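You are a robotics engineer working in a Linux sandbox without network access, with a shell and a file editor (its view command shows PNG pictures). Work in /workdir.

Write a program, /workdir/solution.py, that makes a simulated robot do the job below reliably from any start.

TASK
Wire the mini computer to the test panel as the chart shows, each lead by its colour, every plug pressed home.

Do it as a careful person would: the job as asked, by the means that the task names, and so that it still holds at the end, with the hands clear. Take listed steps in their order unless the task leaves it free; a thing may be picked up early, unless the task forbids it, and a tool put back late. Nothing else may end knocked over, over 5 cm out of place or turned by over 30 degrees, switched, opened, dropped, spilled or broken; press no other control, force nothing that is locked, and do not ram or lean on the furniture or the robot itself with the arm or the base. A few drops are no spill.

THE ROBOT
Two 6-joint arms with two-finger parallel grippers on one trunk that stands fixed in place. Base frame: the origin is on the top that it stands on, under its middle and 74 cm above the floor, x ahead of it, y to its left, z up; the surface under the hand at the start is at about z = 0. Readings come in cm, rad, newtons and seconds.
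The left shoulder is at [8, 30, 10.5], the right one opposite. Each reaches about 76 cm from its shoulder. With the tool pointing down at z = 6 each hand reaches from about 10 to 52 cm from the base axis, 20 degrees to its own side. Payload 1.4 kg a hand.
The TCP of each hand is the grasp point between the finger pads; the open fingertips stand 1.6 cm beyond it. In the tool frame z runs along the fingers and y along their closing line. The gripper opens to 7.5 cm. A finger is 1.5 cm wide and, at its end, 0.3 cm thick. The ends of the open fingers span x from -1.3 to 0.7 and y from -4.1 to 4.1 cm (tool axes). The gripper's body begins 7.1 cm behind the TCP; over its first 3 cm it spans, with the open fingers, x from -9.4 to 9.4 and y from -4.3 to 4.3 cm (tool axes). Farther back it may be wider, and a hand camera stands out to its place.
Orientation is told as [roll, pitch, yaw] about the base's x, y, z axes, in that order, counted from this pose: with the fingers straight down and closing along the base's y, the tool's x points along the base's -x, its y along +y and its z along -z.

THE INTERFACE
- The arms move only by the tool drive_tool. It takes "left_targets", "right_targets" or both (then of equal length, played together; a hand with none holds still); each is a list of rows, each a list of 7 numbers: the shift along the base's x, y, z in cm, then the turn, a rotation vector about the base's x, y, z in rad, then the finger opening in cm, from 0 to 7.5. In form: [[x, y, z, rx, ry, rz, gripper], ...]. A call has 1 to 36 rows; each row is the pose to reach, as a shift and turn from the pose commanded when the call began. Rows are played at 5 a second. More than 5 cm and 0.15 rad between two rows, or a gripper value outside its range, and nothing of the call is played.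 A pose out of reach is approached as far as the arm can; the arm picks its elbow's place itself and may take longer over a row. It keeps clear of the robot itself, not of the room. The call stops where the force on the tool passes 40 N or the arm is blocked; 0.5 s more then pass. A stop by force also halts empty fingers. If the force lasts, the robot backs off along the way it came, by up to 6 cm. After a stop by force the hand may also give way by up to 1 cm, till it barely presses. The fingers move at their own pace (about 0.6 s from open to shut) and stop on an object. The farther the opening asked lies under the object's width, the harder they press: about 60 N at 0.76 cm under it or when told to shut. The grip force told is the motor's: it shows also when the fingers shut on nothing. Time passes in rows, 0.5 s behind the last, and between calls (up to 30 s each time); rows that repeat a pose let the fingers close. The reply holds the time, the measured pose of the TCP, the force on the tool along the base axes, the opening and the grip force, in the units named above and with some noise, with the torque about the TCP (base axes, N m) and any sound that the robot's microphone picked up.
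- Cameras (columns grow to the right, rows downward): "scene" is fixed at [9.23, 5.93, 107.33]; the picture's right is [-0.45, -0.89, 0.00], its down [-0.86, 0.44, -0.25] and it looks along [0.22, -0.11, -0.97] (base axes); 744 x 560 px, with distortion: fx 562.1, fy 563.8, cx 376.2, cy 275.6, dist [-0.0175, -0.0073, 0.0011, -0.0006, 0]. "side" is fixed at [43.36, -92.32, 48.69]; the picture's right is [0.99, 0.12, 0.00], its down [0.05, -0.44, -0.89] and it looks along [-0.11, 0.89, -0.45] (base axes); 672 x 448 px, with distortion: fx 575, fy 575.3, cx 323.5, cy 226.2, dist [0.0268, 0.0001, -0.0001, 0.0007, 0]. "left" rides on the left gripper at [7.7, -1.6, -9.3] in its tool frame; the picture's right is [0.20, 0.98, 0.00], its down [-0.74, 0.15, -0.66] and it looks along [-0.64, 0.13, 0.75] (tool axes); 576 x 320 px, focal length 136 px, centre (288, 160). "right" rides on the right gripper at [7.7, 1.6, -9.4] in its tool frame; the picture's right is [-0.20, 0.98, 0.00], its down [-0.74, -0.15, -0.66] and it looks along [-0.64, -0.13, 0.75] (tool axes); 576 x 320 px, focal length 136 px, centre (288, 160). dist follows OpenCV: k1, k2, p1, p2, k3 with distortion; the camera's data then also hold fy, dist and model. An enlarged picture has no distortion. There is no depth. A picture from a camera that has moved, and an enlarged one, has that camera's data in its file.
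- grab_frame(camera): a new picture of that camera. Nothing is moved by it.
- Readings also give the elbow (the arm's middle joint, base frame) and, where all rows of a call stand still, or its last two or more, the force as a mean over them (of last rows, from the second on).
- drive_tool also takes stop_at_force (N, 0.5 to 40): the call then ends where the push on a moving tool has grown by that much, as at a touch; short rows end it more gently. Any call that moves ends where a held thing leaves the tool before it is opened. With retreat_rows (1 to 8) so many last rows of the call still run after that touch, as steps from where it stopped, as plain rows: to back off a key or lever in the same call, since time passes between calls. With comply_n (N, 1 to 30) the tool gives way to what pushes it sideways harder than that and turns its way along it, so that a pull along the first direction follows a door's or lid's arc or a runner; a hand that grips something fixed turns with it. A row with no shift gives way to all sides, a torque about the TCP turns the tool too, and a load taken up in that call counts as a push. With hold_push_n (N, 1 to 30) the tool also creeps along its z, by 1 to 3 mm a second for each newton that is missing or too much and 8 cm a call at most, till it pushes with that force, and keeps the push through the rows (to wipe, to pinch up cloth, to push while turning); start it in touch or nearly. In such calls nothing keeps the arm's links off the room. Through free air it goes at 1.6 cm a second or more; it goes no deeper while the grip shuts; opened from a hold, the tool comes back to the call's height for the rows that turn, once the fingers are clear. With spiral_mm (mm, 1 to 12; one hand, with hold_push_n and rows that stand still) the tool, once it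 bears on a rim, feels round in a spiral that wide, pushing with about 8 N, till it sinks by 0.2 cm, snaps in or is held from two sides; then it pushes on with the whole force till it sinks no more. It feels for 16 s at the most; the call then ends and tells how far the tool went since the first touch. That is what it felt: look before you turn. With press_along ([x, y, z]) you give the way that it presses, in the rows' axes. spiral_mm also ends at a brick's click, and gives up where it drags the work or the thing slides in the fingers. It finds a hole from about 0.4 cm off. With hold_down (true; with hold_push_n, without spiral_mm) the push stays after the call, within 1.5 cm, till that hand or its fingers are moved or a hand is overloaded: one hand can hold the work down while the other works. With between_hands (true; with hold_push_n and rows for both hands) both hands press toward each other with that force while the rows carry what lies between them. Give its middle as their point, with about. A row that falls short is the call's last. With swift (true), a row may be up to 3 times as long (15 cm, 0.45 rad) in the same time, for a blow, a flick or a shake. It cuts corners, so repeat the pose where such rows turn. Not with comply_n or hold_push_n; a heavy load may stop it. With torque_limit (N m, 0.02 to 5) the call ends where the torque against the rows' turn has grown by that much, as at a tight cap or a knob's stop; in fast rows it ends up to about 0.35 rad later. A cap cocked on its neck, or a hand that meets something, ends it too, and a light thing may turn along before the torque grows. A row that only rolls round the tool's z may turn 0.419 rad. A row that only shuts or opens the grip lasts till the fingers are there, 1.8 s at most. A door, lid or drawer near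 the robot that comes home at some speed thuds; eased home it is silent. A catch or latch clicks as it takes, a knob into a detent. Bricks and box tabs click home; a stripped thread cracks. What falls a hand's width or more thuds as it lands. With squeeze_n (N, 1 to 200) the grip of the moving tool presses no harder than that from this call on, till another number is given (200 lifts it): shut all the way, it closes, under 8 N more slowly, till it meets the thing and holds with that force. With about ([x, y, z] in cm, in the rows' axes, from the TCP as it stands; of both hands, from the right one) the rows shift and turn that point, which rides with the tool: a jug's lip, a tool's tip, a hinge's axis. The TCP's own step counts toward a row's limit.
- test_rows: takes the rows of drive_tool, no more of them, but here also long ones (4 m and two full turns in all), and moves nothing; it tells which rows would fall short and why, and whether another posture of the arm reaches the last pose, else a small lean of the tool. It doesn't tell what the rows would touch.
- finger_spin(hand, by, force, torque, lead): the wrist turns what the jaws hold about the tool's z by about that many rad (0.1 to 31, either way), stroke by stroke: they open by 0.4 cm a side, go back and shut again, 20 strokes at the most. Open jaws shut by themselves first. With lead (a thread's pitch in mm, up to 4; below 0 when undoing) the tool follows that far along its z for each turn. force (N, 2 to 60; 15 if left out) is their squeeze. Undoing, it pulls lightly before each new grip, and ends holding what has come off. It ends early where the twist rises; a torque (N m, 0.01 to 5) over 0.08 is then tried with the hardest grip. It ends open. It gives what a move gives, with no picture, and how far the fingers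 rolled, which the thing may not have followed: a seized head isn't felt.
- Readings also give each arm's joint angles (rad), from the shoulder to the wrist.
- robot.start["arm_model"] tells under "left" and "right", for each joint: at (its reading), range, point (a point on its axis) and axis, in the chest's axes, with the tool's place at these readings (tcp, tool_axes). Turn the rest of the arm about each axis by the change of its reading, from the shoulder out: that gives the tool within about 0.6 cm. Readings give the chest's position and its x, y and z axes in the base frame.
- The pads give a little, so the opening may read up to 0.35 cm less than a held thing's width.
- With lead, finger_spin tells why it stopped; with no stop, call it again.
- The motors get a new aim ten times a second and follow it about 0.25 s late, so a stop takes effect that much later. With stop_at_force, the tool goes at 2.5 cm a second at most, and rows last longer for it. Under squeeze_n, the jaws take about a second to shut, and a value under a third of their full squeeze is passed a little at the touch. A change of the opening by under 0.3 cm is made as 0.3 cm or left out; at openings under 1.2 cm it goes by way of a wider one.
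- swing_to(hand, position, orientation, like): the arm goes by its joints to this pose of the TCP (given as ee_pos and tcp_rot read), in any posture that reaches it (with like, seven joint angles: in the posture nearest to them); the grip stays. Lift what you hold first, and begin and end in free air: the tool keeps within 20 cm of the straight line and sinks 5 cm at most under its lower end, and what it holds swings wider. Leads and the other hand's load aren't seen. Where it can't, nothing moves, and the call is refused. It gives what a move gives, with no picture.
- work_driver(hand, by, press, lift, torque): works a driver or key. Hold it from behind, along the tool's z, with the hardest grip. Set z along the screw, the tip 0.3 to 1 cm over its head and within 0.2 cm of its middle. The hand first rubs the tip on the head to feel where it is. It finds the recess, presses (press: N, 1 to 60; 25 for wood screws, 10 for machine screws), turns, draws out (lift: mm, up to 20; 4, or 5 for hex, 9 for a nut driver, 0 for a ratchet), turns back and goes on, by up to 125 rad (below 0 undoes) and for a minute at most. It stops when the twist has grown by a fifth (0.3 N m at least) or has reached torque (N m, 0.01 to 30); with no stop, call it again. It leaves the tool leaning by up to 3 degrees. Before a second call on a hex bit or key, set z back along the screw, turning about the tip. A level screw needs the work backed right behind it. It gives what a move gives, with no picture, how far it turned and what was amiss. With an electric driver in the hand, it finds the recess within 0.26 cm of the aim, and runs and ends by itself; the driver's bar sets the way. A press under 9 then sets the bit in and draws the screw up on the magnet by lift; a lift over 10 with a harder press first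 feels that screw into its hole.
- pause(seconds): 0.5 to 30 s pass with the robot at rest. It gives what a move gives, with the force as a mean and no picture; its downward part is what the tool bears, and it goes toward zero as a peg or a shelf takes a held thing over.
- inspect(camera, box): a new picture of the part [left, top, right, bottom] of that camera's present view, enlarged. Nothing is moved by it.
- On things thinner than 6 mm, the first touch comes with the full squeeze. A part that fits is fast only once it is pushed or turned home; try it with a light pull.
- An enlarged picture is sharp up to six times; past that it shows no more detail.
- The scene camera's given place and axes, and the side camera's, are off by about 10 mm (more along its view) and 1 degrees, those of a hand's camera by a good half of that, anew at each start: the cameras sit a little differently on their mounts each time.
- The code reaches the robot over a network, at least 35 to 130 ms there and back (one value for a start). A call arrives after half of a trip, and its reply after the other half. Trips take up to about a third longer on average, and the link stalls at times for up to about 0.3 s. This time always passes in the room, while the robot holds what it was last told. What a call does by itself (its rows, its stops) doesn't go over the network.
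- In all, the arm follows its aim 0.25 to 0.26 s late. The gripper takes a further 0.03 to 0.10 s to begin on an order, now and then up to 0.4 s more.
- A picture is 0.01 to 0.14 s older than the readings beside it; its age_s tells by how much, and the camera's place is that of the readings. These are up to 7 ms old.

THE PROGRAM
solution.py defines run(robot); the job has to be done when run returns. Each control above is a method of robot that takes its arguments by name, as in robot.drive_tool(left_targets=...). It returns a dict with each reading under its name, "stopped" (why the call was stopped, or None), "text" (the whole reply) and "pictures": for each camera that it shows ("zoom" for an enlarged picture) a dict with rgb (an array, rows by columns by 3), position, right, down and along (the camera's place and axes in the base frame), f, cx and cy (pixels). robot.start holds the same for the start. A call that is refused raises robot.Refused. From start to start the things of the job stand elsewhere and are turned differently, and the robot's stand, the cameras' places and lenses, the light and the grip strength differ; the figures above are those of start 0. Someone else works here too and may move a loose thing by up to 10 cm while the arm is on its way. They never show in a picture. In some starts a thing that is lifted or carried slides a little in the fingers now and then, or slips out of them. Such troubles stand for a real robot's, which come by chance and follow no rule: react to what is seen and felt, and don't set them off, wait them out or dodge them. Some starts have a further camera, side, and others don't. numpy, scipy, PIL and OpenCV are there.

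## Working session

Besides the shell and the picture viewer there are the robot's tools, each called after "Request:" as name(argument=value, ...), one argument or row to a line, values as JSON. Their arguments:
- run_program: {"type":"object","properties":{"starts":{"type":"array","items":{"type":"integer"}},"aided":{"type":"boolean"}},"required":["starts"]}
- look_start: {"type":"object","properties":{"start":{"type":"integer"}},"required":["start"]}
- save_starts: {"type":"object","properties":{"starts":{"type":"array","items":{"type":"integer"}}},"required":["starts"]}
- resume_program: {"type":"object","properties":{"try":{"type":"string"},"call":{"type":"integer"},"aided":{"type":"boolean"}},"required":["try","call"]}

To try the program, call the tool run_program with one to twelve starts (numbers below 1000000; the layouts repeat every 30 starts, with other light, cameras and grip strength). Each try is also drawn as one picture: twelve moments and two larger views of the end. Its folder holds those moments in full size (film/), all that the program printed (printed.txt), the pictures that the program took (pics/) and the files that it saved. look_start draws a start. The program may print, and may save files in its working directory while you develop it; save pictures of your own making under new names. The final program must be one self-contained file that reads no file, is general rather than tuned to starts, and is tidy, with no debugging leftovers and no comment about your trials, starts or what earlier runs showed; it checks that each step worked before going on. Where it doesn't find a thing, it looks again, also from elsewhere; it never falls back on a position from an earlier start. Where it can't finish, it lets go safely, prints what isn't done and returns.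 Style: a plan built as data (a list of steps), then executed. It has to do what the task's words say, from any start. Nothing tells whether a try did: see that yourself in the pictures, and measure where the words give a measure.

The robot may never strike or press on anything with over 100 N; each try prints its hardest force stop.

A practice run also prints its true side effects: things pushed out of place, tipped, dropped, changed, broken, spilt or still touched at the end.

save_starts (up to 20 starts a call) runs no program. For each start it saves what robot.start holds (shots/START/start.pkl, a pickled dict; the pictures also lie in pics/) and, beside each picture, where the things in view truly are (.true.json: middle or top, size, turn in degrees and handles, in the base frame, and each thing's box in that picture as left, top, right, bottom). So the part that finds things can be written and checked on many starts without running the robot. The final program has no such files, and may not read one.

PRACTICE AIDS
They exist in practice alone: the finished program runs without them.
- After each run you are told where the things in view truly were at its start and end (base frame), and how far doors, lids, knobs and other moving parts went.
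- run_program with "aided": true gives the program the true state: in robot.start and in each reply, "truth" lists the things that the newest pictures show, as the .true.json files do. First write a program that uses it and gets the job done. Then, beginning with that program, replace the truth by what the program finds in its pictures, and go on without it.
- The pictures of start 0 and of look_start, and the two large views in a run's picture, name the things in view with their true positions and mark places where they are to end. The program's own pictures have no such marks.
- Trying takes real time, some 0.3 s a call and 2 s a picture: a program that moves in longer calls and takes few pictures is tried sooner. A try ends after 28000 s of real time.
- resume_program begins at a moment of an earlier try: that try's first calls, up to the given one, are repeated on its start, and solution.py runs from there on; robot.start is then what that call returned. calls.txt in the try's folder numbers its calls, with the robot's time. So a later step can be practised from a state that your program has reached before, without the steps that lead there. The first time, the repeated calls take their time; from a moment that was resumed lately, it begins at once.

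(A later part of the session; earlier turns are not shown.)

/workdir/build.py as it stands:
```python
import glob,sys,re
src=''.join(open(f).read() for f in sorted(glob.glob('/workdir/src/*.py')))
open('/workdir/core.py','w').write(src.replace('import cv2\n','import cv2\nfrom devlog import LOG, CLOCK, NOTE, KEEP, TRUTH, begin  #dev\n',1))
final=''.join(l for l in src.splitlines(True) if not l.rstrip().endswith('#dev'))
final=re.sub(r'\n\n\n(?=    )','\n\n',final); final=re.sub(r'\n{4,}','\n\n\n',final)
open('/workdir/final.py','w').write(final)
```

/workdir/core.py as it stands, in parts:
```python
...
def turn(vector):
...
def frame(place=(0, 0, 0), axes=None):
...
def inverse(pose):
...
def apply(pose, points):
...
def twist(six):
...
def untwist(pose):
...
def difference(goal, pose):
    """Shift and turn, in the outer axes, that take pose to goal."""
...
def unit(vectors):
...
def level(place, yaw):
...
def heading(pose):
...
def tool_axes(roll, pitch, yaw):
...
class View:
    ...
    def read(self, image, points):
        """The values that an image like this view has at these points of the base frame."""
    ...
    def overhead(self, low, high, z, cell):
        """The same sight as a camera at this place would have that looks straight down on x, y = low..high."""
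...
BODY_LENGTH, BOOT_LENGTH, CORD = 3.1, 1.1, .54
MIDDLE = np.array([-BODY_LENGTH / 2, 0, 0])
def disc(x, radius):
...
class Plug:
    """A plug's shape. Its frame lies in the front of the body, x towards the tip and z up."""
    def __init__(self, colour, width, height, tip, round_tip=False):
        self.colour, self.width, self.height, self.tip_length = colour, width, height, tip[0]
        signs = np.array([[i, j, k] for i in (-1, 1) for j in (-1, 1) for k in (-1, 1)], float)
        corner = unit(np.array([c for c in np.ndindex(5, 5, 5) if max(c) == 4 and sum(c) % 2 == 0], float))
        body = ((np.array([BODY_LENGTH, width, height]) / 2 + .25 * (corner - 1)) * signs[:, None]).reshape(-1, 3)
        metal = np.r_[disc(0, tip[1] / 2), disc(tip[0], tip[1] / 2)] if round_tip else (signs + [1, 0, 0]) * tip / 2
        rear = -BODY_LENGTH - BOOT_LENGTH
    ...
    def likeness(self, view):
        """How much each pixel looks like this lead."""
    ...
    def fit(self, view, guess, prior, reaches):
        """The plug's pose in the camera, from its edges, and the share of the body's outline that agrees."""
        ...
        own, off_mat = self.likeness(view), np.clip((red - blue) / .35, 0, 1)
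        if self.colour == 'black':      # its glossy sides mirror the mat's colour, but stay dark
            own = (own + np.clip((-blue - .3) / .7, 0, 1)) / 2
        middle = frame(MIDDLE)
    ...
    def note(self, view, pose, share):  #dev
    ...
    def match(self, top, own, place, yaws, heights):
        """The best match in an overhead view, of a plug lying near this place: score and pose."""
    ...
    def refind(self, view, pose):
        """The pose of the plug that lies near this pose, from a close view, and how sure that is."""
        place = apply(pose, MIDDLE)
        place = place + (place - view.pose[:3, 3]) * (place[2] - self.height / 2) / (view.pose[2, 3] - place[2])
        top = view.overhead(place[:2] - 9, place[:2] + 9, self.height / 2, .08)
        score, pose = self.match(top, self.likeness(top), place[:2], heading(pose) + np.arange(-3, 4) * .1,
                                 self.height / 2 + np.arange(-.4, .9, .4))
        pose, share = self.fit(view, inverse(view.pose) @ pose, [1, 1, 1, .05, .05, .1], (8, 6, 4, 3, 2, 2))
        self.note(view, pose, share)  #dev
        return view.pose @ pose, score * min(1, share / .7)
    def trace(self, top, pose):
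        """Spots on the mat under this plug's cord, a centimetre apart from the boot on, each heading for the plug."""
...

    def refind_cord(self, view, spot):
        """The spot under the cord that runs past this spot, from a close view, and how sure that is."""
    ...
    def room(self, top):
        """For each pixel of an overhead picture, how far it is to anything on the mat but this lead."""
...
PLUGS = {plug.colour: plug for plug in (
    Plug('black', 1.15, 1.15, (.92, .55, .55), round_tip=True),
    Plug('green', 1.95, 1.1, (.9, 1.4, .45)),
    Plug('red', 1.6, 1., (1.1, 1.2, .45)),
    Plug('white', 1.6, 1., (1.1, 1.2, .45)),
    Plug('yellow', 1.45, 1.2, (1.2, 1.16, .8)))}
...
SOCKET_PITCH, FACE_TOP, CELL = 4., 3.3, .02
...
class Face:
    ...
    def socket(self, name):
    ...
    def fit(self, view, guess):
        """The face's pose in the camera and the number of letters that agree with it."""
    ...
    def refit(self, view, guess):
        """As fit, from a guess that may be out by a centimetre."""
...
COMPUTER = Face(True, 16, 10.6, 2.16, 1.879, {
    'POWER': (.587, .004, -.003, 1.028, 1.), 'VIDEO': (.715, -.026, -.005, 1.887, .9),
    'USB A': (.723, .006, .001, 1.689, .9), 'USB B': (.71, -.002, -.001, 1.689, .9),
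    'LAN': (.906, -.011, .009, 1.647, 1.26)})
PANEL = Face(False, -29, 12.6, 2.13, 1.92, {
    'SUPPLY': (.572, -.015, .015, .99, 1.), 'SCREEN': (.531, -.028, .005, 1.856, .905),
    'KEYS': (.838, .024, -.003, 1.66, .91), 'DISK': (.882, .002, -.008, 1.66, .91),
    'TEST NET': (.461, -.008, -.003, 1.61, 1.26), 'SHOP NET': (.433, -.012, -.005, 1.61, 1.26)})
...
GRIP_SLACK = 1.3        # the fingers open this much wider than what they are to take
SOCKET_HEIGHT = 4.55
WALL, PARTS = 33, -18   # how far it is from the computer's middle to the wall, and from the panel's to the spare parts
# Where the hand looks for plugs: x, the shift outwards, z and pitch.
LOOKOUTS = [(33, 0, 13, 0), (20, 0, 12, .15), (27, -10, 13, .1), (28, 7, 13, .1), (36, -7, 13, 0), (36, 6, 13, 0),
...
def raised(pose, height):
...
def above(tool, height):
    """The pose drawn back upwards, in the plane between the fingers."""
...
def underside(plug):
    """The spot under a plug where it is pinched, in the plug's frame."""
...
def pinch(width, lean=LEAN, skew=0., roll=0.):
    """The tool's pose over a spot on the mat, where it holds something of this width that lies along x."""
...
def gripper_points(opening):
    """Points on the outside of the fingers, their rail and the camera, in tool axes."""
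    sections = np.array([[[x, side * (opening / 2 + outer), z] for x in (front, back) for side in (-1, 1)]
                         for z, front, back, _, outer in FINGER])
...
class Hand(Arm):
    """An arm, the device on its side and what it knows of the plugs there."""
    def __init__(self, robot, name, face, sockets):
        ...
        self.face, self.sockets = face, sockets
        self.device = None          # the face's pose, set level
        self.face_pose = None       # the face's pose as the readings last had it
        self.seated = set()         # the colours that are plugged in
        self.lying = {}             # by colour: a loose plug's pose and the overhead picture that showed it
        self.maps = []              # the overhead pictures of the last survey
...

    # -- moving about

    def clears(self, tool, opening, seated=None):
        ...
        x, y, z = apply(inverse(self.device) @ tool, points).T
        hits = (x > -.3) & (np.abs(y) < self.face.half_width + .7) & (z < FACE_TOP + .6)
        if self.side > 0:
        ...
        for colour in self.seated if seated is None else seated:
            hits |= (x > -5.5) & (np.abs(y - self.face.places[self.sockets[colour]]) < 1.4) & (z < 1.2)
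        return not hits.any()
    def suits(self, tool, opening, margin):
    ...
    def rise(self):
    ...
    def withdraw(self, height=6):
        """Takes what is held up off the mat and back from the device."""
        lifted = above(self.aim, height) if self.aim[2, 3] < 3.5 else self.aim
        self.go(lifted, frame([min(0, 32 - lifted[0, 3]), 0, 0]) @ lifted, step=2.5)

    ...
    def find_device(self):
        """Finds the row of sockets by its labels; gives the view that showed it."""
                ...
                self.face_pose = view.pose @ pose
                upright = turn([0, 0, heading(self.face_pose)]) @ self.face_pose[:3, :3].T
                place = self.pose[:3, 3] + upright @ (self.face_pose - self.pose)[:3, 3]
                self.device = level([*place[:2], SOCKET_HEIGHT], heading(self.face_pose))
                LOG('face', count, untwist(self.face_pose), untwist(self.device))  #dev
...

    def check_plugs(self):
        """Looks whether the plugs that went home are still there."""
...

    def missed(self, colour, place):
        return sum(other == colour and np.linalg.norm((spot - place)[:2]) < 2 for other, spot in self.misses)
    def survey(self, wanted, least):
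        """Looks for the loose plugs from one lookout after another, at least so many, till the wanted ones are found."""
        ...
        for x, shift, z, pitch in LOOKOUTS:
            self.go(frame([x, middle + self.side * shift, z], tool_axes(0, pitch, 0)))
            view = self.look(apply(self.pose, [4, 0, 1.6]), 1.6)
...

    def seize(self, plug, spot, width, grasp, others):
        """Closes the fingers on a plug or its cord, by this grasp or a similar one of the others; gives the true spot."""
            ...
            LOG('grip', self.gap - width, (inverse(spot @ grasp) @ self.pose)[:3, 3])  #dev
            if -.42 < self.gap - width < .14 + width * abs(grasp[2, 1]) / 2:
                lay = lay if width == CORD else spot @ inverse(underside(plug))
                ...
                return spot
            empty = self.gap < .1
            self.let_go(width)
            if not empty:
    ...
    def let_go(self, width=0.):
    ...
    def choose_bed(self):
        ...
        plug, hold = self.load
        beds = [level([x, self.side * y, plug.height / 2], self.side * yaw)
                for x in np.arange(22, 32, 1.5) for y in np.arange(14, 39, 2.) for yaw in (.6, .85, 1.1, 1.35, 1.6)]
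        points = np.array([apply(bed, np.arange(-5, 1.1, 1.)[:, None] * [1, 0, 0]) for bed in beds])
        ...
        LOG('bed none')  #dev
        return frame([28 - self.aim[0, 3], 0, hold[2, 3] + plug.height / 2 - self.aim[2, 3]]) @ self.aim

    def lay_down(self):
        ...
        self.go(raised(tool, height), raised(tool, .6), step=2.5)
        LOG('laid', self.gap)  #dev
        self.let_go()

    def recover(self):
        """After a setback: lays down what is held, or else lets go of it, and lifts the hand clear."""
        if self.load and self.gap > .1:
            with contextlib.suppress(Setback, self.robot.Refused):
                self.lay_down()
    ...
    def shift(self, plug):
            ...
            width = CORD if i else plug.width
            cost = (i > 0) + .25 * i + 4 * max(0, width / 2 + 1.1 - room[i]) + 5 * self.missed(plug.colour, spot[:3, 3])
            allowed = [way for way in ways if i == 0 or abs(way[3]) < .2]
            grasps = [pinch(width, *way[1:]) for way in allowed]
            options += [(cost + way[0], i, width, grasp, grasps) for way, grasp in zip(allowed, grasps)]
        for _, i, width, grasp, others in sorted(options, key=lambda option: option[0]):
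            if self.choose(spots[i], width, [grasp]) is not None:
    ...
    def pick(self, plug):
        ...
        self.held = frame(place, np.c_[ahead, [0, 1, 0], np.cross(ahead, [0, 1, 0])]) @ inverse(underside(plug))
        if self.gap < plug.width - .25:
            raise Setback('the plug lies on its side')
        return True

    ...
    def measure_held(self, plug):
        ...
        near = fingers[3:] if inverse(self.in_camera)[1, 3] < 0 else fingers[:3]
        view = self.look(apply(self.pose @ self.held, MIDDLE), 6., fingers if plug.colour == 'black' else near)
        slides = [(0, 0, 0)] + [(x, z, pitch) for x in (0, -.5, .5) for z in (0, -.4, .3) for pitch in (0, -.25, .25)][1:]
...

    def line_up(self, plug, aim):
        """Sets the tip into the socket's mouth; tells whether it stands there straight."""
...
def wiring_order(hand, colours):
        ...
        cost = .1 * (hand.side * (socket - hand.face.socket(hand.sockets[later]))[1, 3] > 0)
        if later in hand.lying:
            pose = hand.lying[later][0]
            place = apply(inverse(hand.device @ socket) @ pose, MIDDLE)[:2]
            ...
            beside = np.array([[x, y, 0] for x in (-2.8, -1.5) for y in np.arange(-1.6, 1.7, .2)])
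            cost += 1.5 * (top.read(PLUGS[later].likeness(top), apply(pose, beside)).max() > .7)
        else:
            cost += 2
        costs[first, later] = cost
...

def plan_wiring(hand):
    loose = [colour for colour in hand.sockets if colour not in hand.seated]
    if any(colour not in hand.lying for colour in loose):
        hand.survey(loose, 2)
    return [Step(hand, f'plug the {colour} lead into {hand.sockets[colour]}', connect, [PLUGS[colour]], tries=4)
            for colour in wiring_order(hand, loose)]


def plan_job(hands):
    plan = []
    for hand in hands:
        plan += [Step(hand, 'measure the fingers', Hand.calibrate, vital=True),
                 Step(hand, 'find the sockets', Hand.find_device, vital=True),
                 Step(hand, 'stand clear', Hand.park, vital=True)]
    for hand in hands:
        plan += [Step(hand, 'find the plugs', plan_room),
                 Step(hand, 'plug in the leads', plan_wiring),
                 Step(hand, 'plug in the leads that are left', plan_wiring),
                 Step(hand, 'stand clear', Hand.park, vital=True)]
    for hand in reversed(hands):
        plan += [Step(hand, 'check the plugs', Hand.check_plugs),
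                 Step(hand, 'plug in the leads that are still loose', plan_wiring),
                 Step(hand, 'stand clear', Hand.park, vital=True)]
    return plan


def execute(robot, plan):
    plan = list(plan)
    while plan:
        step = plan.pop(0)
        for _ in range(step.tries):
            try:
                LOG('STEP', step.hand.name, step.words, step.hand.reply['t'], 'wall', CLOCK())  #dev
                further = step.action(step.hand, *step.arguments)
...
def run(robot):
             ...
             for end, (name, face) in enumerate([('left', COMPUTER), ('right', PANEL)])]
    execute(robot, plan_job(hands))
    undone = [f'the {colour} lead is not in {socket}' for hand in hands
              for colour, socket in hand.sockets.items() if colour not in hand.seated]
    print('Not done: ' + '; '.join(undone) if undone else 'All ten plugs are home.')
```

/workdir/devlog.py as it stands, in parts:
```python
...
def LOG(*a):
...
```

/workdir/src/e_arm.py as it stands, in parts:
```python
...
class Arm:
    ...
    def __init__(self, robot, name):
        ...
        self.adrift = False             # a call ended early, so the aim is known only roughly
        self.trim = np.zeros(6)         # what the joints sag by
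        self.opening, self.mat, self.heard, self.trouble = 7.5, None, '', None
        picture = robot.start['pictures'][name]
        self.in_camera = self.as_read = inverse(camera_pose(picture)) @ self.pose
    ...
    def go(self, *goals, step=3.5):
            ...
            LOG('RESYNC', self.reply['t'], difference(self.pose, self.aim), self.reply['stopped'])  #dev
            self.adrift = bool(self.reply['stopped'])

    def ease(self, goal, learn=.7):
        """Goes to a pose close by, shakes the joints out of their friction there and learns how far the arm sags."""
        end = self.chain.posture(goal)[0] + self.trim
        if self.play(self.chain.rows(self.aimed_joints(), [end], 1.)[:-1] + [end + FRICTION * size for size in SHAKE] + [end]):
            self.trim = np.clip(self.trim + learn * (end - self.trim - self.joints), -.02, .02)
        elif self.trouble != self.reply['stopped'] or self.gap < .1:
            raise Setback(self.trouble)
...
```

```bash
cd /workdir; cat > t13.py <<'E'
import pickle,sys,re,glob,numpy as np,cv2,core,devlog
from core import *
from multiprocessing import Pool
np.set_printoptions(precision=3,suppress=True)
col=sys.argv[1]; B=PLUGS[col]
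def model(r,w,h,R1,R2,bl,L):
    P=Plug(col,w,h,(1,1,1)); P.parts[1]=B.parts[1]
    signs=np.array([[i,j,k] for i in (-1,1) for j in (-1,1) for k in (-1,1)],float)
    corner=unit(np.array([c for c in np.ndindex(5,5,5) if max(c)==4 and sum(c)%2==0],float))
    body=((np.array([L,w,h])/2+r*(corner-1))*signs[:,None]).reshape(-1,3)
    P.parts[0]=body-[L/2,0,0]; P.parts[2]=np.r_[disc(-L,R1),disc(-L-bl,R2)]
    return P
data=[(devlog.load(d['run'],d['keep']),d) for d in pickle.load(open('lying.pkl','rb')) if d['colour']==col and d['sure']>.4]
def score(x):
    P=model(*x); out=[]
    for v,d in data:
        m=apply(d['pose'],MIDDLE)
        if col=='black':
            m=m+(m-v.pose[:3,3])*(m[2]-.65)/(v.pose[2,3]-m[2])
            p,s=P.fit(v,inverse(v.pose)@level(m,heading(d['pose']))@frame(-MIDDLE),[1,1,.1,.015,.015,.1],(6,4,3,2))
        else: p,s=P.fit(v,inverse(v.pose)@d['pose'],[1,1,1,.05,.05,.1],(4,3,2))
        out.append((s,apply(v.pose@p,MIDDLE)[2]-x[2]/2,d['n']))
    out=np.array(out); return np.array([(out[out[:,2]==n,0].mean(),out[out[:,2]==n,1].mean(),out[out[:,2]==n,1].std()) for n in (0,1)]).ravel()
x=np.array([.25,B.width,B.height,.42,.27,1.1,3.1]); best=score(x); print(col,x,best)
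with Pool(2) as p:
  for it in range(3):
    for i,st in enumerate([.035,0,.03,.02,.02,0,.04]):
        if not st: continue
        c=[x+np.eye(7)[i]*st*s for s in (-1,1)]
        for xx,s in zip(c,p.map(score,c)):
            if s[0]+s[3]>best[0]+best[3]+.006: x,best=xx,s
  print(col,x,best)
E
for c in black green red white yellow; do python3 t13.py $c; done
```

```text
black [0.25 1.15 1.15 0.42 0.27 1.1  3.1 ] [ 0.775  0.021  0.198  0.543 -0.081  0.388]
black [0.215 1.15  1.18  0.4   0.25  1.1   3.1  ] [ 0.838 -0.046  0.215  0.563 -0.147  0.313]
green [0.25 1.95 1.1  0.42 0.27 1.1  3.1 ] [ 0.879  0.04   0.252  0.844 -0.06   0.174]
green [0.25 1.95 1.1  0.42 0.27 1.1  3.1 ] [ 0.879  0.04   0.252  0.844 -0.06   0.174]
red [0.25 1.6  1.   0.42 0.27 1.1  3.1 ] [0.959 0.104 0.168 0.945 0.045 0.167]
red [0.25 1.6  1.   0.44 0.27 1.1  3.14] [0.969 0.062 0.181 0.953 0.012 0.186]
white [0.25 1.6  1.   0.42 0.27 1.1  3.1 ] [0.942 0.134 0.272 0.906 0.109 0.233]
white [0.215 1.6   1.    0.44  0.27  1.1   3.1  ] [0.947 0.015 0.267 0.916 0.004 0.218]
yellow [0.25 1.45 1.2  0.42 0.27 1.1  3.1 ] [0.934 0.043 0.122 0.882 0.071 0.103]
yellow [0.285 1.45  1.23  0.44  0.25  1.1   3.1  ] [0.954 0.107 0.125 0.914 0.121 0.105]
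```

```bash
cd /workdir; cat > t14.py <<'E'
import re,glob,sys,numpy as np,core,devlog
from core import *
np.set_printoptions(precision=2,suppress=True)
for run in ('021_start0','022_start18','022_start9','022_start4'):
    L=open('runs/%s/out.txt'%run).read().splitlines(); k=None
    for l in L:
        m=re.match(r'\s+note (\d+) face .* keep (\d+)',l)
        if m: k=int(m[2])
        if l.startswith('face'):
            x=np.array(re.findall(r'-?\d+\.?\d*',l),float); v=devlog.load(run,k); left=v.d['name']=='left'; F=COMPUTER if left else PANEL
            p,c=F.refit(v,inverse(v.pose)@twist(x[1:7])); s=''
            for col,so in CHART.items():
                home=p@F.socket(so[0 if left else 1])
                fits=[PLUGS[col].fit(v,home@frame([d,0,0]),[.3,.1,.03,.01,.01,.06],(4,3,2)) for d in (0,-.35,-.7)]
                q,sh=max(fits,key=lambda f:f[1]); e=untwist(inverse(home)@q)
                s+=' | %s %.2f x%5.2f yaw%3.0f'%(col[0],sh,e[0],57*e[5])
            print(run[4:],'%3d'%k,v.d['name'][0],s)
E
python3 t14.py
```

```text
start0   2 l  | b 0.00 x 0.00 yaw  0 | g 0.00 x 0.00 yaw  0 | r 0.00 x 0.00 yaw  0 | w 0.24 x-0.47 yaw  1 | y 0.00 x 0.00 yaw  0
start0   5 r  | b 0.23 x 0.00 yaw  1 | g 0.00 x 0.00 yaw  0 | r 0.00 x 0.00 yaw  0 | w 0.00 x 0.00 yaw  0 | y 0.00 x 0.00 yaw  0
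start0  83 r  | b 0.70 x-0.03 yaw  1 | g 0.81 x 0.00 yaw  0 | r 0.73 x 0.03 yaw -0 | w 1.00 x-0.04 yaw -0 | y 1.00 x-0.01 yaw  2
start0  84 l  | b 0.58 x-0.19 yaw  4 | g 0.95 x-0.08 yaw  0 | r 1.00 x-0.07 yaw  1 | w 1.00 x-0.05 yaw -1 | y 0.91 x-0.08 yaw  1
start18   2 l  | b 0.00 x 0.00 yaw  0 | g 0.00 x 0.00 yaw  0 | r 0.00 x 0.00 yaw  0 | w 0.00 x 0.00 yaw  0 | y 0.00 x 0.00 yaw  0
start18   5 r  | b 0.00 x 0.00 yaw  0 | g 0.00 x 0.00 yaw  0 | r 0.00 x 0.00 yaw  0 | w 0.00 x 0.00 yaw  0 | y 0.00 x 0.00 yaw  0
start18 107 r  | b 0.89 x 0.05 yaw -1 | g 0.89 x-0.03 yaw -1 | r 0.94 x 0.05 yaw -0 | w 0.97 x-0.09 yaw  1 | y 0.94 x-0.03 yaw -0
start18 108 l  | b 0.67 x-0.01 yaw  2 | g 1.00 x-0.09 yaw  0 | r 1.00 x-0.07 yaw  2 | w 1.00 x-0.07 yaw -0 | y 0.87 x-0.04 yaw -0
start9   2 l  | b 0.00 x 0.00 yaw  0 | g 0.00 x 0.00 yaw  0 | r 0.00 x 0.00 yaw  0 | w 0.21 x-0.50 yaw  3 | y 0.00 x 0.00 yaw  0
start9   5 r  | b 0.25 x 0.06 yaw -2 | g 0.00 x 0.00 yaw  0 | r 0.00 x 0.00 yaw  0 | w 0.00 x 0.00 yaw  0 | y 0.00 x 0.00 yaw  0
start9 101 r  | b 0.89 x-0.01 yaw  0 | g 0.88 x-0.02 yaw  1 | r 0.72 x 0.07 yaw  0 | w 1.00 x-0.03 yaw -0 | y 0.95 x-0.01 yaw  0
start9 102 l  | b 0.81 x-0.14 yaw  1 | g 1.00 x-0.06 yaw -0 | r 1.00 x-0.04 yaw  0 | w 1.00 x-0.05 yaw  1 | y 0.88 x-0.06 yaw  0
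start4   2 l  | b 0.00 x 0.00 yaw  0 | g 0.00 x 0.00 yaw  0 | r 0.00 x 0.00 yaw  0 | w 0.16 x-0.24 yaw -1 | y 0.00 x 0.00 yaw  0
start4   5 r  | b 0.00 x 0.00 yaw  0 | g 0.00 x 0.00 yaw  0 | r 0.00 x 0.00 yaw  0 | w 0.00 x 0.00 yaw  0 | y 0.00 x 0.00 yaw  0
start4 182 r  | b 0.87 x 0.02 yaw  0 | g 0.83 x-0.00 yaw -0 | r 0.95 x-0.05 yaw -0 | w 1.00 x-0.05 yaw -0 | y 0.92 x-0.02 yaw  0
start4 183 l  | b 0.00 x 0.00 yaw  0 | g 1.00 x-0.10 yaw  1 | r 0.98 x-0.05 yaw  1 | w 0.98 x-0.21 yaw -7 | y 0.96 x-0.08 yaw -0
```

```bash
cd /workdir; cp -r src src_v3; python3 - <<'E'
import re
def sub(f,a,b,n=1):
    s=open(f).read(); assert s.count(a)>=1,(f,a); open(f,'w').write(s.replace(a,b) if n==0 else s.replace(a,b,n))
P='src/c_plug.py'
sub(P,"""        body = ((np.array([BODY_LENGTH, width, height]) / 2 + .25 * (corner - 1)) * signs[:, None]).reshape(-1, 3)
""","""        rounded = np.array([BODY_LENGTH, width, height]) / 2 + min(.25, .18 * width) * (corner - 1)
        body = (rounded * signs[:, None]).reshape(-1, 3)
""")
sub(P,'''        place = apply(pose, MIDDLE)
        place = place + (place - view.pose[:3, 3]) * (place[2] - self.height / 2) / (view.pose[2, 3] - place[2])
        top = view.overhead(place[:2] - 9, place[:2] + 9, self.height / 2, .08)
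        score, pose = self.match(top, self.likeness(top), place[:2], heading(pose) + np.arange(-3, 4) * .1,
                                 self.height / 2 + np.arange(-.4, .9, .4))
        pose, share = self.fit(view, inverse(view.pose) @ pose, [1, 1, 1, .05, .05, .1], (8, 6, 4, 3, 2, 2))
        self.note''','''        middle, yaws = apply(pose, MIDDLE), heading(pose) + np.arange(-3, 4) * .1
        place = (middle + (middle - view.pose[:3, 3]) * (middle[2] - self.height / 2) / (view.pose[2, 3] - middle[2]))[:2]
        top = view.overhead(place - 9, place + 9, self.height / 2, .08)
        for heights, loose in ((self.height / 2 + np.arange(-.4, .9, .4), [1, .05, .05]), (middle[2:], [.005, .003, .003])):
            score, pose = self.match(top, self.likeness(top), place, yaws, heights)
            pose, share = self.fit(view, inverse(view.pose) @ pose, [1, 1, *loose, .1], (8, 6, 4, 3, 2, 2))
            if share > .76:         # a poorer fit is no guide to height and tilt
                break
        self.note''')
sub(P,'''    def refind_cord(''','''    def lies_over(self, other, top, pose):
        """Whether this lead lies across the cord of the other plug, which has this pose in an overhead picture."""
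        steps = [[x, 0, CORD / 2] for x in np.arange(0, 1, .2)]
        points = np.reshape([apply(spot, steps) for spot in [pose] + other.trace(top, pose)[:16]], (-1, 3))
        return (top.read(self.likeness(top) - other.likeness(top) - top.hidden, points) > .5).any()

    def refind_cord(''')

A='src/e_arm.py'
sub(A,'''            self.adrift = bool(self.reply['stopped'])
''','''            self.adrift = bool(self.reply['stopped'])
        self.expect(goals[-1])

    def expect(self, goal):
        if np.linalg.norm(difference(goal, self.pose)[:3]) > 2.4:
            raise Setback('something holds the hand up')
''')
sub(A,'''        if self.play(self.chain.rows(self.aimed_joints(), [end], 1.)[:-1] + [end + FRICTION * size for size in SHAKE] + [end]):
''','''        if self.play(self.chain.rows(self.aimed_joints(), [end], 1.)[:-1] + [end + FRICTION * size for size in SHAKE] + [end]):
            self.expect(goal)
''')

H='src/f_hand.py'
sub(H,'''# Where the hand looks''','''# Where a held plug is measured, with the mat behind it: its tip's depth in the socket, and how far it points down.
STANDS = [(-10.5, .36), (-9.5, .44), (-8.5, .5), (-7.5, .56)]
# Where the hand looks''')
sub(H,"for x in (front, back) for side in (-1, 1)]","for x in np.linspace(front, back, 3) for side in (-1, 1)]")
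sub(H,'''        self.device = None          # the face's pose, set level
''','''        self.square = 0.            # the way that the device faces
        self.device = None          # the face's pose, set level and square
''')
sub(H,'''        self.lying = {} ''','''        self.proud = {}             # by colour: how far a plug that is in its socket sticks out
        self.laid = []              # the colours in the order in which their leads were laid down
        self.lying = {} ''')
sub(H,"hits = (x > -.3) & (np.abs(y) < self.face.half_width + .7) & (z < FACE_TOP + .6)","hits = (x > -.4) & (np.abs(y) < self.face.half_width + 1.3) & (z < FACE_TOP + .6)")
sub(H,"hits |= (x > -5.5) & (np.abs(y - self.face.places[self.sockets[colour]]) < 1.4) & (z < 1.2)","hits |= (x > -5.7) & (np.abs(y - self.face.places[self.sockets[colour]]) < 2) & (z < 1.2)")
sub(H,"min(0, 32 - lifted[0, 3])","min(0, self.device[0, 3] - 7.5 - lifted[0, 3])")
sub(H,'''                upright = turn([0, 0, heading(self.face_pose)]) @ self.face_pose[:3, :3].T
''','''                upright = turn([0, 0, self.square]) @ self.face_pose[:3, :3].T
''')
sub(H,"self.device = level([*place[:2], SOCKET_HEIGHT], heading(self.face_pose))","self.device = level([*place[:2], SOCKET_HEIGHT], self.square)")
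s=open(H).read(); a=s.index("    def check_plugs"); b=s.index("    def missed")
s=s[:a]+'''    def square_up(self, other):
        """The two devices stand in one line, which tells the way that they face better than an arm's readings do."""
        x, y = self.side * (self.device - other.device)[:2, 3]
        self.square = np.arctan2(-x, y)
        self.device = level(self.device[:3, 3], self.square)

    def check_plugs(self):
        """Looks whether the plugs that went in are still there, straight and home."""
        view = self.find_device()
        self.proud = {}
        for colour in sorted(self.seated):
            home = inverse(view.pose) @ self.face_pose @ self.face.socket(self.sockets[colour])
            pose, share = max((PLUGS[colour].fit(view, home @ frame([x, 0, 0]), [.3, .1, .03, .01, .01, .06], (4, 3, 2))
                               for x in (0, -.35, -.7)), key=lambda fit: fit[1])
            PLUGS[colour].note(view, pose, share)  #dev
            depth, *_, yaw = untwist(inverse(home) @ pose)
            LOG('check', colour, share, depth, 57 * yaw)  #dev
            if share < .3:
                self.seated.remove(colour)
            elif max(-depth / .16, abs(yaw) / .07) > 1 + 2.5 * (1 - share):
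                self.proud[colour] = -depth

'''+s[b:]
open(H,'w').write(s)
sub(H,"self.go(frame([x, middle + self.side * shift, z], tool_axes(0, pitch, 0)))","self.go(frame([min(x, self.device[0, 3] - 4.5), middle + self.side * shift, z], tool_axes(0, pitch, 0)))")
sub(H,"if -.42 < self.gap - width < .14 + width * abs(grasp[2, 1]) / 2:","if (.09 if width == CORD else width - .25) < self.gap < width + .14 + width * abs(grasp[2, 1]) / 2:")
sub(H,"empty = self.gap < .1\n","empty = self.gap < .09\n")
sub(H,"""        if self.gap < plug.width - .25:
            raise Setback('the plug lies on its side')
""","")
sub(H,"""        beds = [level([x, self.side * y, plug.height / 2], self.side * yaw)
                for x in np.arange(22, 32, 1.5) for y""","""        beds = [level([self.device[0, 3] - back, self.side * y, plug.height / 2], self.side * yaw)
                for back in np.arange(8, 19, 1.5) for y""")
sub(H,"""        return frame([28 - self.aim[0, 3], 0, hold[2, 3] + plug.height / 2 - self.aim[2, 3]]) @ self.aim""",
"""        return frame([self.device[0, 3] - 10, self.aim[1, 3], hold[2, 3] + plug.height / 2], self.aim[:3, :3])""")
sub(H,"""        LOG('laid', self.gap)  #dev
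""","""        LOG('laid', self.gap)  #dev
        self.laid.append(self.load[0].colour)
""")
sub(H,"""        if self.load and self.gap > .1:
""","""        self.trim = np.zeros(6)
        if self.load and self.gap > .05:
""")
sub(H,"""            cost = (i > 0) + .25 * i + 4 * max(0, width / 2 + 1.1 - room[i]) + 5 * self.missed(plug.colour, spot[:3, 3])
            allowed = [way for way in ways if i == 0 or abs(way[3]) < .2]
            grasps = [pinch(width, *way[1:]) for way in allowed]
            options += [(cost + way[0], i, width, grasp, grasps) for way, grasp in zip(allowed, grasps)]
""","""            cost = (i > 0) + .25 * i + 7 * max(0, width / 2 + 1.3 - room[i]) + 5 * self.missed(plug.colour, spot[:3, 3])
            allowed = [way for way in ways if i == 0 or way[3] == 0]
            grasps = [pinch(width, *way[1:]) for way in allowed]
            options += [(cost + way[0], i, width, grasp, grasps) for way, grasp in zip(allowed, grasps)]
""")
s=open(H).read(); a=s.index("    def line_up"); 
s=s[:a]+'''    def line_up(self, plug, aim, feel):
        """Sets the tip into the socket's mouth; tells whether it stands there straight.

        The camera tells directions better than distances, so the tip is taken to be where it meets the face.
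        """
        self.go(self.at_socket(plug, -2.5))
        self.sight_socket(plug)
        for leeway in (.17, .2, .25, .3):
            self.ease(self.at_socket(plug, -.8, aim))
            self.sight_socket(plug)
            for _ in range(3):
                if np.abs(self.tip(plug)[1:] - aim).max() < .12:
                    break
                self.ease(self.at_socket(plug, -.8, aim))
            self.ease(self.at_socket(plug, .45 if feel else .1, aim), learn=0)
            depth, *aside = self.tip(plug)
            if depth < -.2 or (feel and depth > .22):
                sight = apply(self.held, [plug.tip_length, 0, 0]) - inverse(self.in_camera)[:3, 3]
                self.held = frame(-depth * sight / (sight @ self.held[:3, 0])) @ self.held
                LOG('felt', depth)  #dev
            elif min(np.abs(np.subtract(aside, aim)).max(), np.abs(aside).max()) < leeway:
                return True
            feel = False
        return False

    def press_home(self, plug):
        """Pushes till the plug snaps in; tells whether it is home."""
        mouth, self.heard = self.mouth(plug), ''
        for newtons, rows, shake in ((6, 8, 1), (28, 12, 0), (34, 12, .5)):
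            self.press(newtons * mouth[:3, 0], mouth[:3, 3], rows, shake)
            depth = self.tip(plug)[0]
            if 'snap' in self.heard and newtons > 6:
                return True
            if newtons > 6 and depth < .25:
                return False
        agreed = self.measure_held(plug)
        self.sight_socket(plug)
        depth, *aside = self.tip(plug)
        return agreed > .55 and depth > plug.tip_length - .15 and np.abs(aside).max() < .3

    def leave_socket(self):
        self.let_go()
        self.go(frame([-1, 0, 3]) @ self.aim, frame([-2, 0, 6]) @ self.aim)

    def insert(self, plug):
        for again, aim in enumerate(itertools.islice(self.aims[plug.colour], 2)):
            self.withdraw()
            stands = [self.at_socket(plug, depth, (0, 1.8), dip) for depth, dip in STANDS]
            self.go(next((stand for stand in stands if self.chain.reaches(stand, .02)), stands[-1]))
            self.measure_held(plug)
            if not self.held_well():
                raise Setback('the plug sits askew in the fingers')
            if self.line_up(plug, aim, again or plug.colour == 'black') and self.press_home(plug):
                self.seated.add(plug.colour)
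                LOG('DONE', plug.colour, self.heard)  #dev
                return self.leave_socket()
        raise Setback('the plug does not go in')

    def reseat(self, plug):
        """Takes hold of a plug that sticks out of its socket and presses it home."""
        self.rise()
        self.held, self.opening = inverse(underside(plug) @ pinch(plug.width)), plug.width + GRIP_SLACK
        depth = plug.tip_length - self.proud[plug.colour]
        self.go(above(self.at_socket(plug, depth), 7), above(self.at_socket(plug, depth), 5))
        for height, learn in ((2.5, .7), (2.5, .7), (0, 0)):
            self.sight_socket(plug)
            self.ease(above(self.at_socket(plug, depth), height), learn)
        self.grip(0.)
        home = abs(self.gap - plug.width) < .3 and self.press_home(plug)
        LOG('RESEAT', plug.colour, home, self.heard)  #dev
        self.leave_socket()
        if not home:
            raise Setback('the plug did not snap in')
'''
open(H,'w').write(s)

J='src/g_job.py'
sub(J,"""        if later in hand.lying:
""","""        cost += next((colour == later for colour in reversed(hand.laid) if colour in (first, later)), False)
        if later in hand.lying:
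""")
sub(J,"""apply(pose, beside)).max() > .7)
""","""apply(pose, beside)).max() > .7)
            cost += 3 * PLUGS[later].lies_over(PLUGS[first], top, pose)
""")
s=open(J).read(); a=s.index("def plan_wiring"); b=s.index("def execute")
s=s[:a]+'''def plan_wiring(hand):
    loose = [colour for colour in hand.sockets if colour not in hand.seated]
    if loose and not hand.fresh:
        hand.survey(loose, 2)
    return [Step(hand, f'plug the {colour} lead into {hand.sockets[colour]}', connect, [PLUGS[colour]], tries=4)
            for colour in wiring_order(hand, loose)]


def plan_repairs(hand, rounds):
    hand.check_plugs()
    if not rounds or not hand.undone():
        return []
    return [*(Step(hand, f'press the {colour} plug home', Hand.reseat, [PLUGS[colour]], tries=1) for colour in hand.proud),
            Step(hand, 'plug in the leads that are left', plan_wiring),
            Step(hand, 'check the plugs again', plan_repairs, [rounds - 1])]


def plan_job(left, right):
    plan = []
    for hand in (left, right):
        plan += [Step(hand, 'measure the fingers', Hand.calibrate, vital=True),
                 Step(hand, 'find the sockets', Hand.find_device, vital=True),
                 Step(hand, 'stand clear', Hand.park, vital=True)]
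    for hand, other in ((left, right), (right, left)):
        plan += [Step(hand, 'find the way that the device faces', Hand.square_up, [other]),
                 Step(hand, 'find the plugs', plan_room),
                 Step(hand, 'plug in the leads', plan_wiring),
                 Step(hand, 'check the plugs', plan_repairs, [3]),
                 Step(hand, 'stand clear', Hand.park, vital=True)]
    return plan + [Step(left, 'check the plugs once more', plan_repairs, [2]), Step(left, 'stand clear', Hand.park)]


'''+s[b:]
s=s.replace("execute(robot, plan_job(hands))","execute(robot, plan_job(*hands))")
s=s.replace("""    undone = [f'the {colour} lead is not in {socket}' for hand in hands
              for colour, socket in hand.sockets.items() if colour not in hand.seated]
""","""    undone = [f'the {colour} lead is not home in {hand.sockets[colour]}' for hand in hands for colour in hand.undone()]
""")
open(J,'w').write(s)
sub(H,"""    # -- moving about
""","""    def undone(self):
        return [colour for colour in self.sockets if colour not in self.seated or colour in self.proud]

    # -- moving about
""")
E
python3 build.py; cat > t15.py <<'E'
import pickle,sys,numpy as np,core,devlog
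from core import *
np.set_printoptions(precision=2,suppress=True)
D=[d for d in pickle.load(open('lying.pkl','rb')) if d['sure']>.34]
res={}
for d in D:
    P=PLUGS[d['colour']]; v=devlog.load(d['run'],d['keep']); m=apply(d['pose'],MIDDLE)
    z=P.height/2 if d['n']==0 else zz
    m=m+(m-v.pose[:3,3])*(m[2]-z)/(v.pose[2,3]-m[2])
    p,s=P.refind(v,level(m+[.3,-.3,0],heading(d['pose'])+.05)@frame(-MIDDLE)); zz=apply(p,MIDDLE)[2]
    res.setdefault((d['colour'],d['n']),[]).append((zz-P.height/2,s,np.degrees(heading(p)-heading(d['pose']))))
for k in sorted(res): r=np.array(res[k]); print(k,len(r),r.mean(0),r.std(0),r[:,1].min().round(2),r[:,0].min().round(2),r[:,0].max().round(2))
E
python3 t15.py; cat t5.py
```

```text
('black', 0) 23 [-0.08  0.8  -0.12] [0.24 0.06 0.33] 0.62 -0.59 0.31
('black', 1) 23 [-0.06  0.55  0.47] [0.24 0.11 1.21] 0.38 -0.59 0.32
('green', 0) 12 [ 0.04  0.84 -0.01] [0.25 0.04 0.03] 0.75 -0.52 0.26
('green', 1) 12 [-0.02  0.82 -0.  ] [0.18 0.05 0.12] 0.72 -0.35 0.21
('red', 0) 12 [ 0.1   0.86 -0.  ] [0.18 0.02 0.02] 0.78 -0.21 0.55
('red', 1) 11 [ 0.05  0.86 -0.01] [0.17 0.01 0.02] 0.84 -0.21 0.39
('white', 0) 14 [0.12 0.78 0.  ] [0.27 0.08 0.01] 0.63 -0.32 0.64
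('white', 1) 13 [ 0.11  0.63 -0.  ] [0.23 0.08 0.  ] 0.5 -0.19 0.6
('yellow', 0) 18 [ 0.04  0.85 -0.01] [0.12 0.03 0.03] 0.8 -0.11 0.37
('yellow', 1) 18 [ 0.07  0.85 -0.01] [0.1  0.03 0.04] 0.76 -0.1 0.35
import pickle,numpy as np,sys,time
from core import *
from reach import plugs
class R:
    def __init__(s,st): s.start=st
for s in range(30):
    st=pickle.load(open(f'shots/{s}/start.pkl','rb')); TH=plugs(s); out=[]
    for name,face,y in (('left',COMPUTER,15),('right',PANEL,-30)):
        H=Hand(R(st),name,face,{}); H.device=level([40.5,y-6*(s==20),4.55],0); H.admits=lambda *a:True
        for c,plug in PLUGS.items():
            t=TH.get((c,name)); o=TH.get((c,'right' if name=='left' else 'left'))
            if not t or not o: continue
            pose=level(t['centre'],np.radians(t['yaw']+90))@frame([1.2,0,0]); po=level(o['centre'],np.radians(o['yaw']+90))@frame([1.2,0,0])
            spot=pose@underside(plug)
            if H.choose(spot,plug.width,[pinch(plug.width,LEAN,k) for k in (0,.15,-.15,.3,-.3,.45,-.45)]) is not None: continue
            a,b=apply(pose,[-4.2,0,0]),apply(po,[-4.2,0,0]); L=np.linalg.norm(b-a); u=np.linspace(0,1,int(L))[:,None]
            P=(2*u**3-3*u**2+1)*a+(u**3-2*u**2+u)*(-pose[:3,0])*L*.6+(-2*u**3+3*u**2)*b+(u**3-u**2)*po[:3,0]*L*.6
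            spots=[spot]+[level([*P[i,:2],0],np.arctan2(*(P[i-1]-P[i+1])[1::-1])) for i in range(2,24)]
            ways = sorted((1.5 * abs(lean) + 4 * abs(skew) + 6 * abs(roll), lean, skew + flip, roll) for flip in (0, np.pi)
                      for lean in (0, .23, -.23, .46, -.46) for skew in (0, .3, -.3) for roll in (0, .18, -.18, .32, -.32))
            opts=sorted(((i>0)+.25*i+w[0],i,w) for i in range(len(spots)) for w in ways if i==0 or abs(w[3])<.2)
            for cost,i,w in opts:
                wd=CORD if i else plug.width
                if H.choose(spots[i],wd,[pinch(wd,*w[1:])]) is not None: break
            else: i=-1
            out.append(f"{c[0]}{name[0]}({t['centre'][0]:.0f},{t['centre'][1]:.0f}) i{i} {w[1]:.1f},{w[2]:.1f},{w[3]:.1f}".replace('0.0','0').replace('0.','.'))
    print(s,' | '.join(out))
```

```bash
cd /workdir; cat >> t15.py <<'E'
i={}
for d in D:
    k=(d['colour'],d['n']); r=res[k][i.get(k,0)]; i[k]=i.get(k,0)+1
    if d['n']==0: print('\n',d['run'][4:],d['colour'],apply(d['pose'],MIDDLE)[:2].round(0),round(np.degrees(heading(d['pose']))),end=' ')
    print('%.2f (%.2f)'%(r[0],d['share']),end=' ')
E
python3 t15.py | tail -n +11 | grep -v start0 | sort -k1,1 -s | awk '{print}' | cut -c1-80 | paste - - 
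```

```text
	 start18 green [40. 40.] 92 0.13 (0.92) -0.11 (0.79) 
 start18 white [30. 27.] 94 -0.10 (0.79) -0.14 (0.87) 	 start18 green [32. 29.] 56 -0.34 (0.89) -0.35 (0.75) 
 start18 black [26. 41.] 95 -0.30 (0.83) -0.30 (0.59) 	 start18 yellow [23. 31.] 93 -0.06 (1.00) -0.07 (0.78) 
 start18 red [24. 27.] 92 0.17 (0.96) 	 start18 red [26. 26.] 69 0.55 (0.97) 0.39 (0.93) 
 start18 green [ 36. -20.] -33 0.26 (0.96) 0.17 (0.90) 	 start18 black [ 27. -23.] -92 -0.28 (0.82) 0.07 (0.53) 
 start18 white [ 31. -38.] -94 0.22 (0.97) 0.10 (0.93) 	 start18 red [ 29. -31.] -85 0.16 (0.95) 0.14 (0.93) 
 start18 yellow [ 22. -36.] -102 0.13 (0.97) 0.13 (0.69) 	 start4 green [34. 37.] 86 0.17 (0.92) -0.09 (0.82) 
 start4 white [30. 25.] 79 0.11 (0.86) 0.07 (0.85) 	 start4 green [29. 21.] 55 0.12 (0.79) 0.17 (0.92) 
 start4 black [22. 33.] 80 -0.00 (0.50) -0.00 (0.53) 	 start4 black [31. 30.] 27 0.24 (0.91) 0.24 (0.54) 
 start4 black [26. 32.] 33 0.09 (0.82) 0.09 (0.51) 	 start4 black [31. 32.] 47 0.04 (0.90) 0.04 (0.48) 
 start4 yellow [16. 32.] 84 -0.11 (0.99) -0.10 (0.94) 	 start4 yellow [25. 26.] 36 0.37 (0.97) 0.35 (0.97) 
 start4 red [23. 23.] 58 0.12 (0.93) 0.12 (0.99) 	 start4 black [28. 31.] 29 0.04 (0.80) 0.04 (0.51) 
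 start4 black [30. 32.] 41 0.06 (0.87) 0.06 (0.55) 	 start4 black [30. 29.] 12 0.31 (0.91) 0.32 (0.55) 
 start4 black [26. 32.] 39 0.05 (0.76) 0.05 (0.45) 	 start4 black [ 26. -22.] -32 0.08 (0.85) 0.08 (0.60) 
 start4 green [ 26. -29.] -63 0.18 (0.89) 0.17 (0.73) 	 start4 white [ 30. -38.] -91 0.14 (0.94) 0.06 (0.95) 
 start4 red [ 25. -27.] -62 0.20 (0.95) 0.16 (0.76) 	 start4 yellow [ 19. -33.] -97 0.15 (0.93) 0.08 (0.87) 
 start4 yellow [ 26. -33.] -80 0.10 (0.95) 0.02 (0.77) 	 start4 black [30. 31.] 49 0.07 (0.91) 0.07 (0.52) 
 start4 black [25. 28.] 54 -0.05 (0.84) -0.05 (0.51) 	 start4 black [30. 28.] 31 0.11 (0.90) 0.11 (0.52) 
 start4 black [25. 28.] 51 -0.08 (0.83) -0.08 (0.56) 	 start9 white [38. 33.] 92 -0.05 (0.99) -0.01 (0.86) 
 start9 white [31. 34.] 93 -0.15 (1.00) -0.19 (0.85) 	 start9 green [36. 22.] 86 -0.00 (0.87) -0.09 (0.84) 
 start9 black [27. 37.] 92 -0.59 (0.87) -0.59 (0.62) 	 start9 black [26. 22.] 23 -0.47 (0.84) -0.47 (0.61) 
 start9 black [29. 23.] 23 -0.57 (0.83) -0.57 (0.58) 	 start9 yellow [22. 22.] 93 -0.04 (0.96) 0.01 (0.92) 
 start9 red [22. 18.] 43 0.04 (1.00) -0.21 (0.96) 	 start9 white [ 39. -31.] -100 -0.32 (0.90) 
 start9 white [ 27. -16.] 5 0.59 (1.00) 0.53 (0.87) 	 start9 black [ 27. -28.] -89 0.13 (0.77) 0.13 (0.59) 
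 start9 green [ 30. -39.] -84 0.26 (0.88) 0.17 (0.92) 	 start9 red [ 17. -38.] -85 -0.06 (0.98) -0.19 (0.95) 
 start9 red [ 29. -36.] -73 0.12 (0.95) 0.01 (0.97) 	 start9 yellow [ 24. -43.] -87 0.20 (0.91) 0.22 (0.92) 
```

```bash
cd /workdir; python3 - <<'E'
def sub(f,a,b,n=1):
    s=open(f).read(); assert s.count(a)>=1,(f,a); open(f,'w').write(s.replace(a,b) if n==0 else s.replace(a,b,n))
P='src/c_plug.py'
sub(P,'''        for heights, loose in ((self.height / 2 + np.arange(-.4, .9, .4), [1, .05, .05]), (middle[2:], [.005, .003, .003])):
''','''        free, flat = (self.height / 2 + np.arange(-.4, .9, .4), [1, .05, .05]), (middle[2:], [.005, .003, .003])
        for heights, loose in [flat] if self.glossy else [free, flat]:
''')
sub(P,"""        if self.colour == 'black':      # its glossy sides mirror the mat's colour, but stay dark
""","""        if self.glossy:
""")
sub(P,"""        self.colour, self.width, self.height, self.tip_length = colour, width, height, tip[0]
""","""        self.colour, self.width, self.height, self.tip_length = colour, width, height, tip[0]
        self.glossy = colour == 'black'         # its sides mirror the mat, so its outline tells little of its distance
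""")
H='src/f_hand.py'
sub(H,"fingers if plug.colour == 'black' else near","fingers if plug.glossy else near")
sub(H,"again or plug.colour == 'black'","again or plug.glossy")
sub(H,'''        for _ in range(3):
            self.ease(above(spot @ grasp, 1.9))
            if np.linalg.norm(difference(above(spot @ grasp, 1.9), self.pose)[:3]) < .45:
                break
        spot = sight(plug, spot, 5.)
        for depth in (.25, .7):
            self.ease(raised(spot @ grasp, -depth), learn=0)
            self.grip(0.)
''','''        spot = self.set_down(plug, spot, grasp, sight)
        high = (self.pose - spot @ grasp)[2, 3]
        if plug.glossy and width != CORD and high > .3:
            LOG('HIGH', high)  #dev
            spot = self.set_down(plug, raised(spot, high), grasp, sight)
        for again in (False, True):
            if again:
                self.ease(raised(spot @ grasp, -.7), learn=0)
            self.grip(0.)
''')
sub(H,'''    def seize(self''','''    def set_down(self, plug, spot, grasp, sight):
        """Takes a last look from close above and sets the open fingers on the mat; gives the true spot."""
        for _ in range(3):
            self.ease(above(spot @ grasp, 1.9))
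            if np.linalg.norm(difference(above(spot @ grasp, 1.9), self.pose)[:3]) < .45:
                break
        spot = sight(plug, spot, 5.)
        self.ease(raised(spot @ grasp, -.25), learn=0)
        return spot

    def seize(self''')
E
python3 build.py; sed -i 's/if i==0 or abs(w\[3\])<.2/if i==0 or w[3]==0/' t5.py; cat > t16.py <<'E'
import pickle,numpy as np
from core import *
class R:
    def __init__(s,st): s.start=st
st=pickle.load(open('shots/0/start.pkl','rb'))
for dx in (-5.5,0,5.5):
  for dy in (-6,0,6):
    o=''
    for end,(name,face,y) in enumerate((('left',COMPUTER,15),('right',PANEL,-30))):
        H=Hand(R(st),name,face,{c:s[end] for c,s in CHART.items()}); H.device=H.face_pose=level([40.5+dx,y+dy,4.55],0)
        for c,p in PLUGS.items():
            H.held=inverse(underside(p)@pinch(p.width))
            k=[i for i,(d,dip) in enumerate(STANDS) if H.chain.reaches(H.at_socket(p,d,(0,1.8),dip),.02)]
            o+=' %s%s%s'%(c[0],k[0] if k else '!','' if all(H.chain.reaches(H.at_socket(p,d),.03) for d in (-2.5,1)) else '?')
        H.seated=set(PLUGS)-{'red'}; p=PLUGS['red']
        beds=[level([H.device[0,3]-b,H.side*y,.5],H.side*yaw) for b in np.arange(8,19,1.5) for y in np.arange(14,39,2.) for yaw in (.6,.85,1.1,1.35,1.6)]
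        o+=' beds %d |'%sum(H.suits(b@underside(p)@pinch(p.width),p.width+3,.25) for b in beds)
    print(dx,dy,o)
E
python3 t16.py; python3 t5.py | grep -oE "^[0-9]+|[a-z]{2}\([^)]*\) i(-1|[6-9]|[12][0-9])" | paste -sd' ' | sed -E 's/ ([0-9]+) /\n\1 /g' | paste -sd';'
```

```text
-5.5 -6  b0 g0 r0 w0 y0 beds 54 | b1 g1 r0 w1 y0 beds 44 |
-5.5 0  b0 g0 r0 w0 y0 beds 43 | b0 g0 r1 w1 y1 beds 40 |
-5.5 6  b1 g1 r0 w0 y0 beds 40 | b0 g0 r1 w0 y1 beds 38 |
0 -6  b0 g0 r0 w0 y0 beds 189 | b0 g0 r0 w0 y0 beds 177 |
0 0  b0 g0 r0 w0 y0 beds 183 | b0 g0 r0 w0 y0 beds 174 |
0 6  b0 g0 r0 w0 y0 beds 174 | b0 g0 r0 w0 y0 beds 174 |
5.5 -6  b0 g0 r0 w0 y0 beds 324 | b0 g0 r0 w0 y0 beds 327 |
5.5 0  b0 g0 r0 w0 y0 beds 330 | b0 g0 r0 w0 y0 beds 322 |
5.5 6  b0 g0 r0 w0 y0 beds 321 | b0 g0 r0 w0 y0 beds 320 |
0;1 rr(12,-37) i14;2 3 rl(15,31) i7;4 br(12,-32) i9;5 6;7 rr(14,-34) i10;8 rl(17,43) i18;9 wr(39,-31) i14;10 11;12 13 wl(38,25) i20;14 15;16 rr(13,-28) i6;17 18 rl(13,30) i8 gr(39,-25) i8;19 20 wl(39,14) i19 wr(38,-51) i-1;21 22;23 wl(39,19) i15;24 br(16,-32) i6;25 26;27 28;29 gr(38,-35) i18
```

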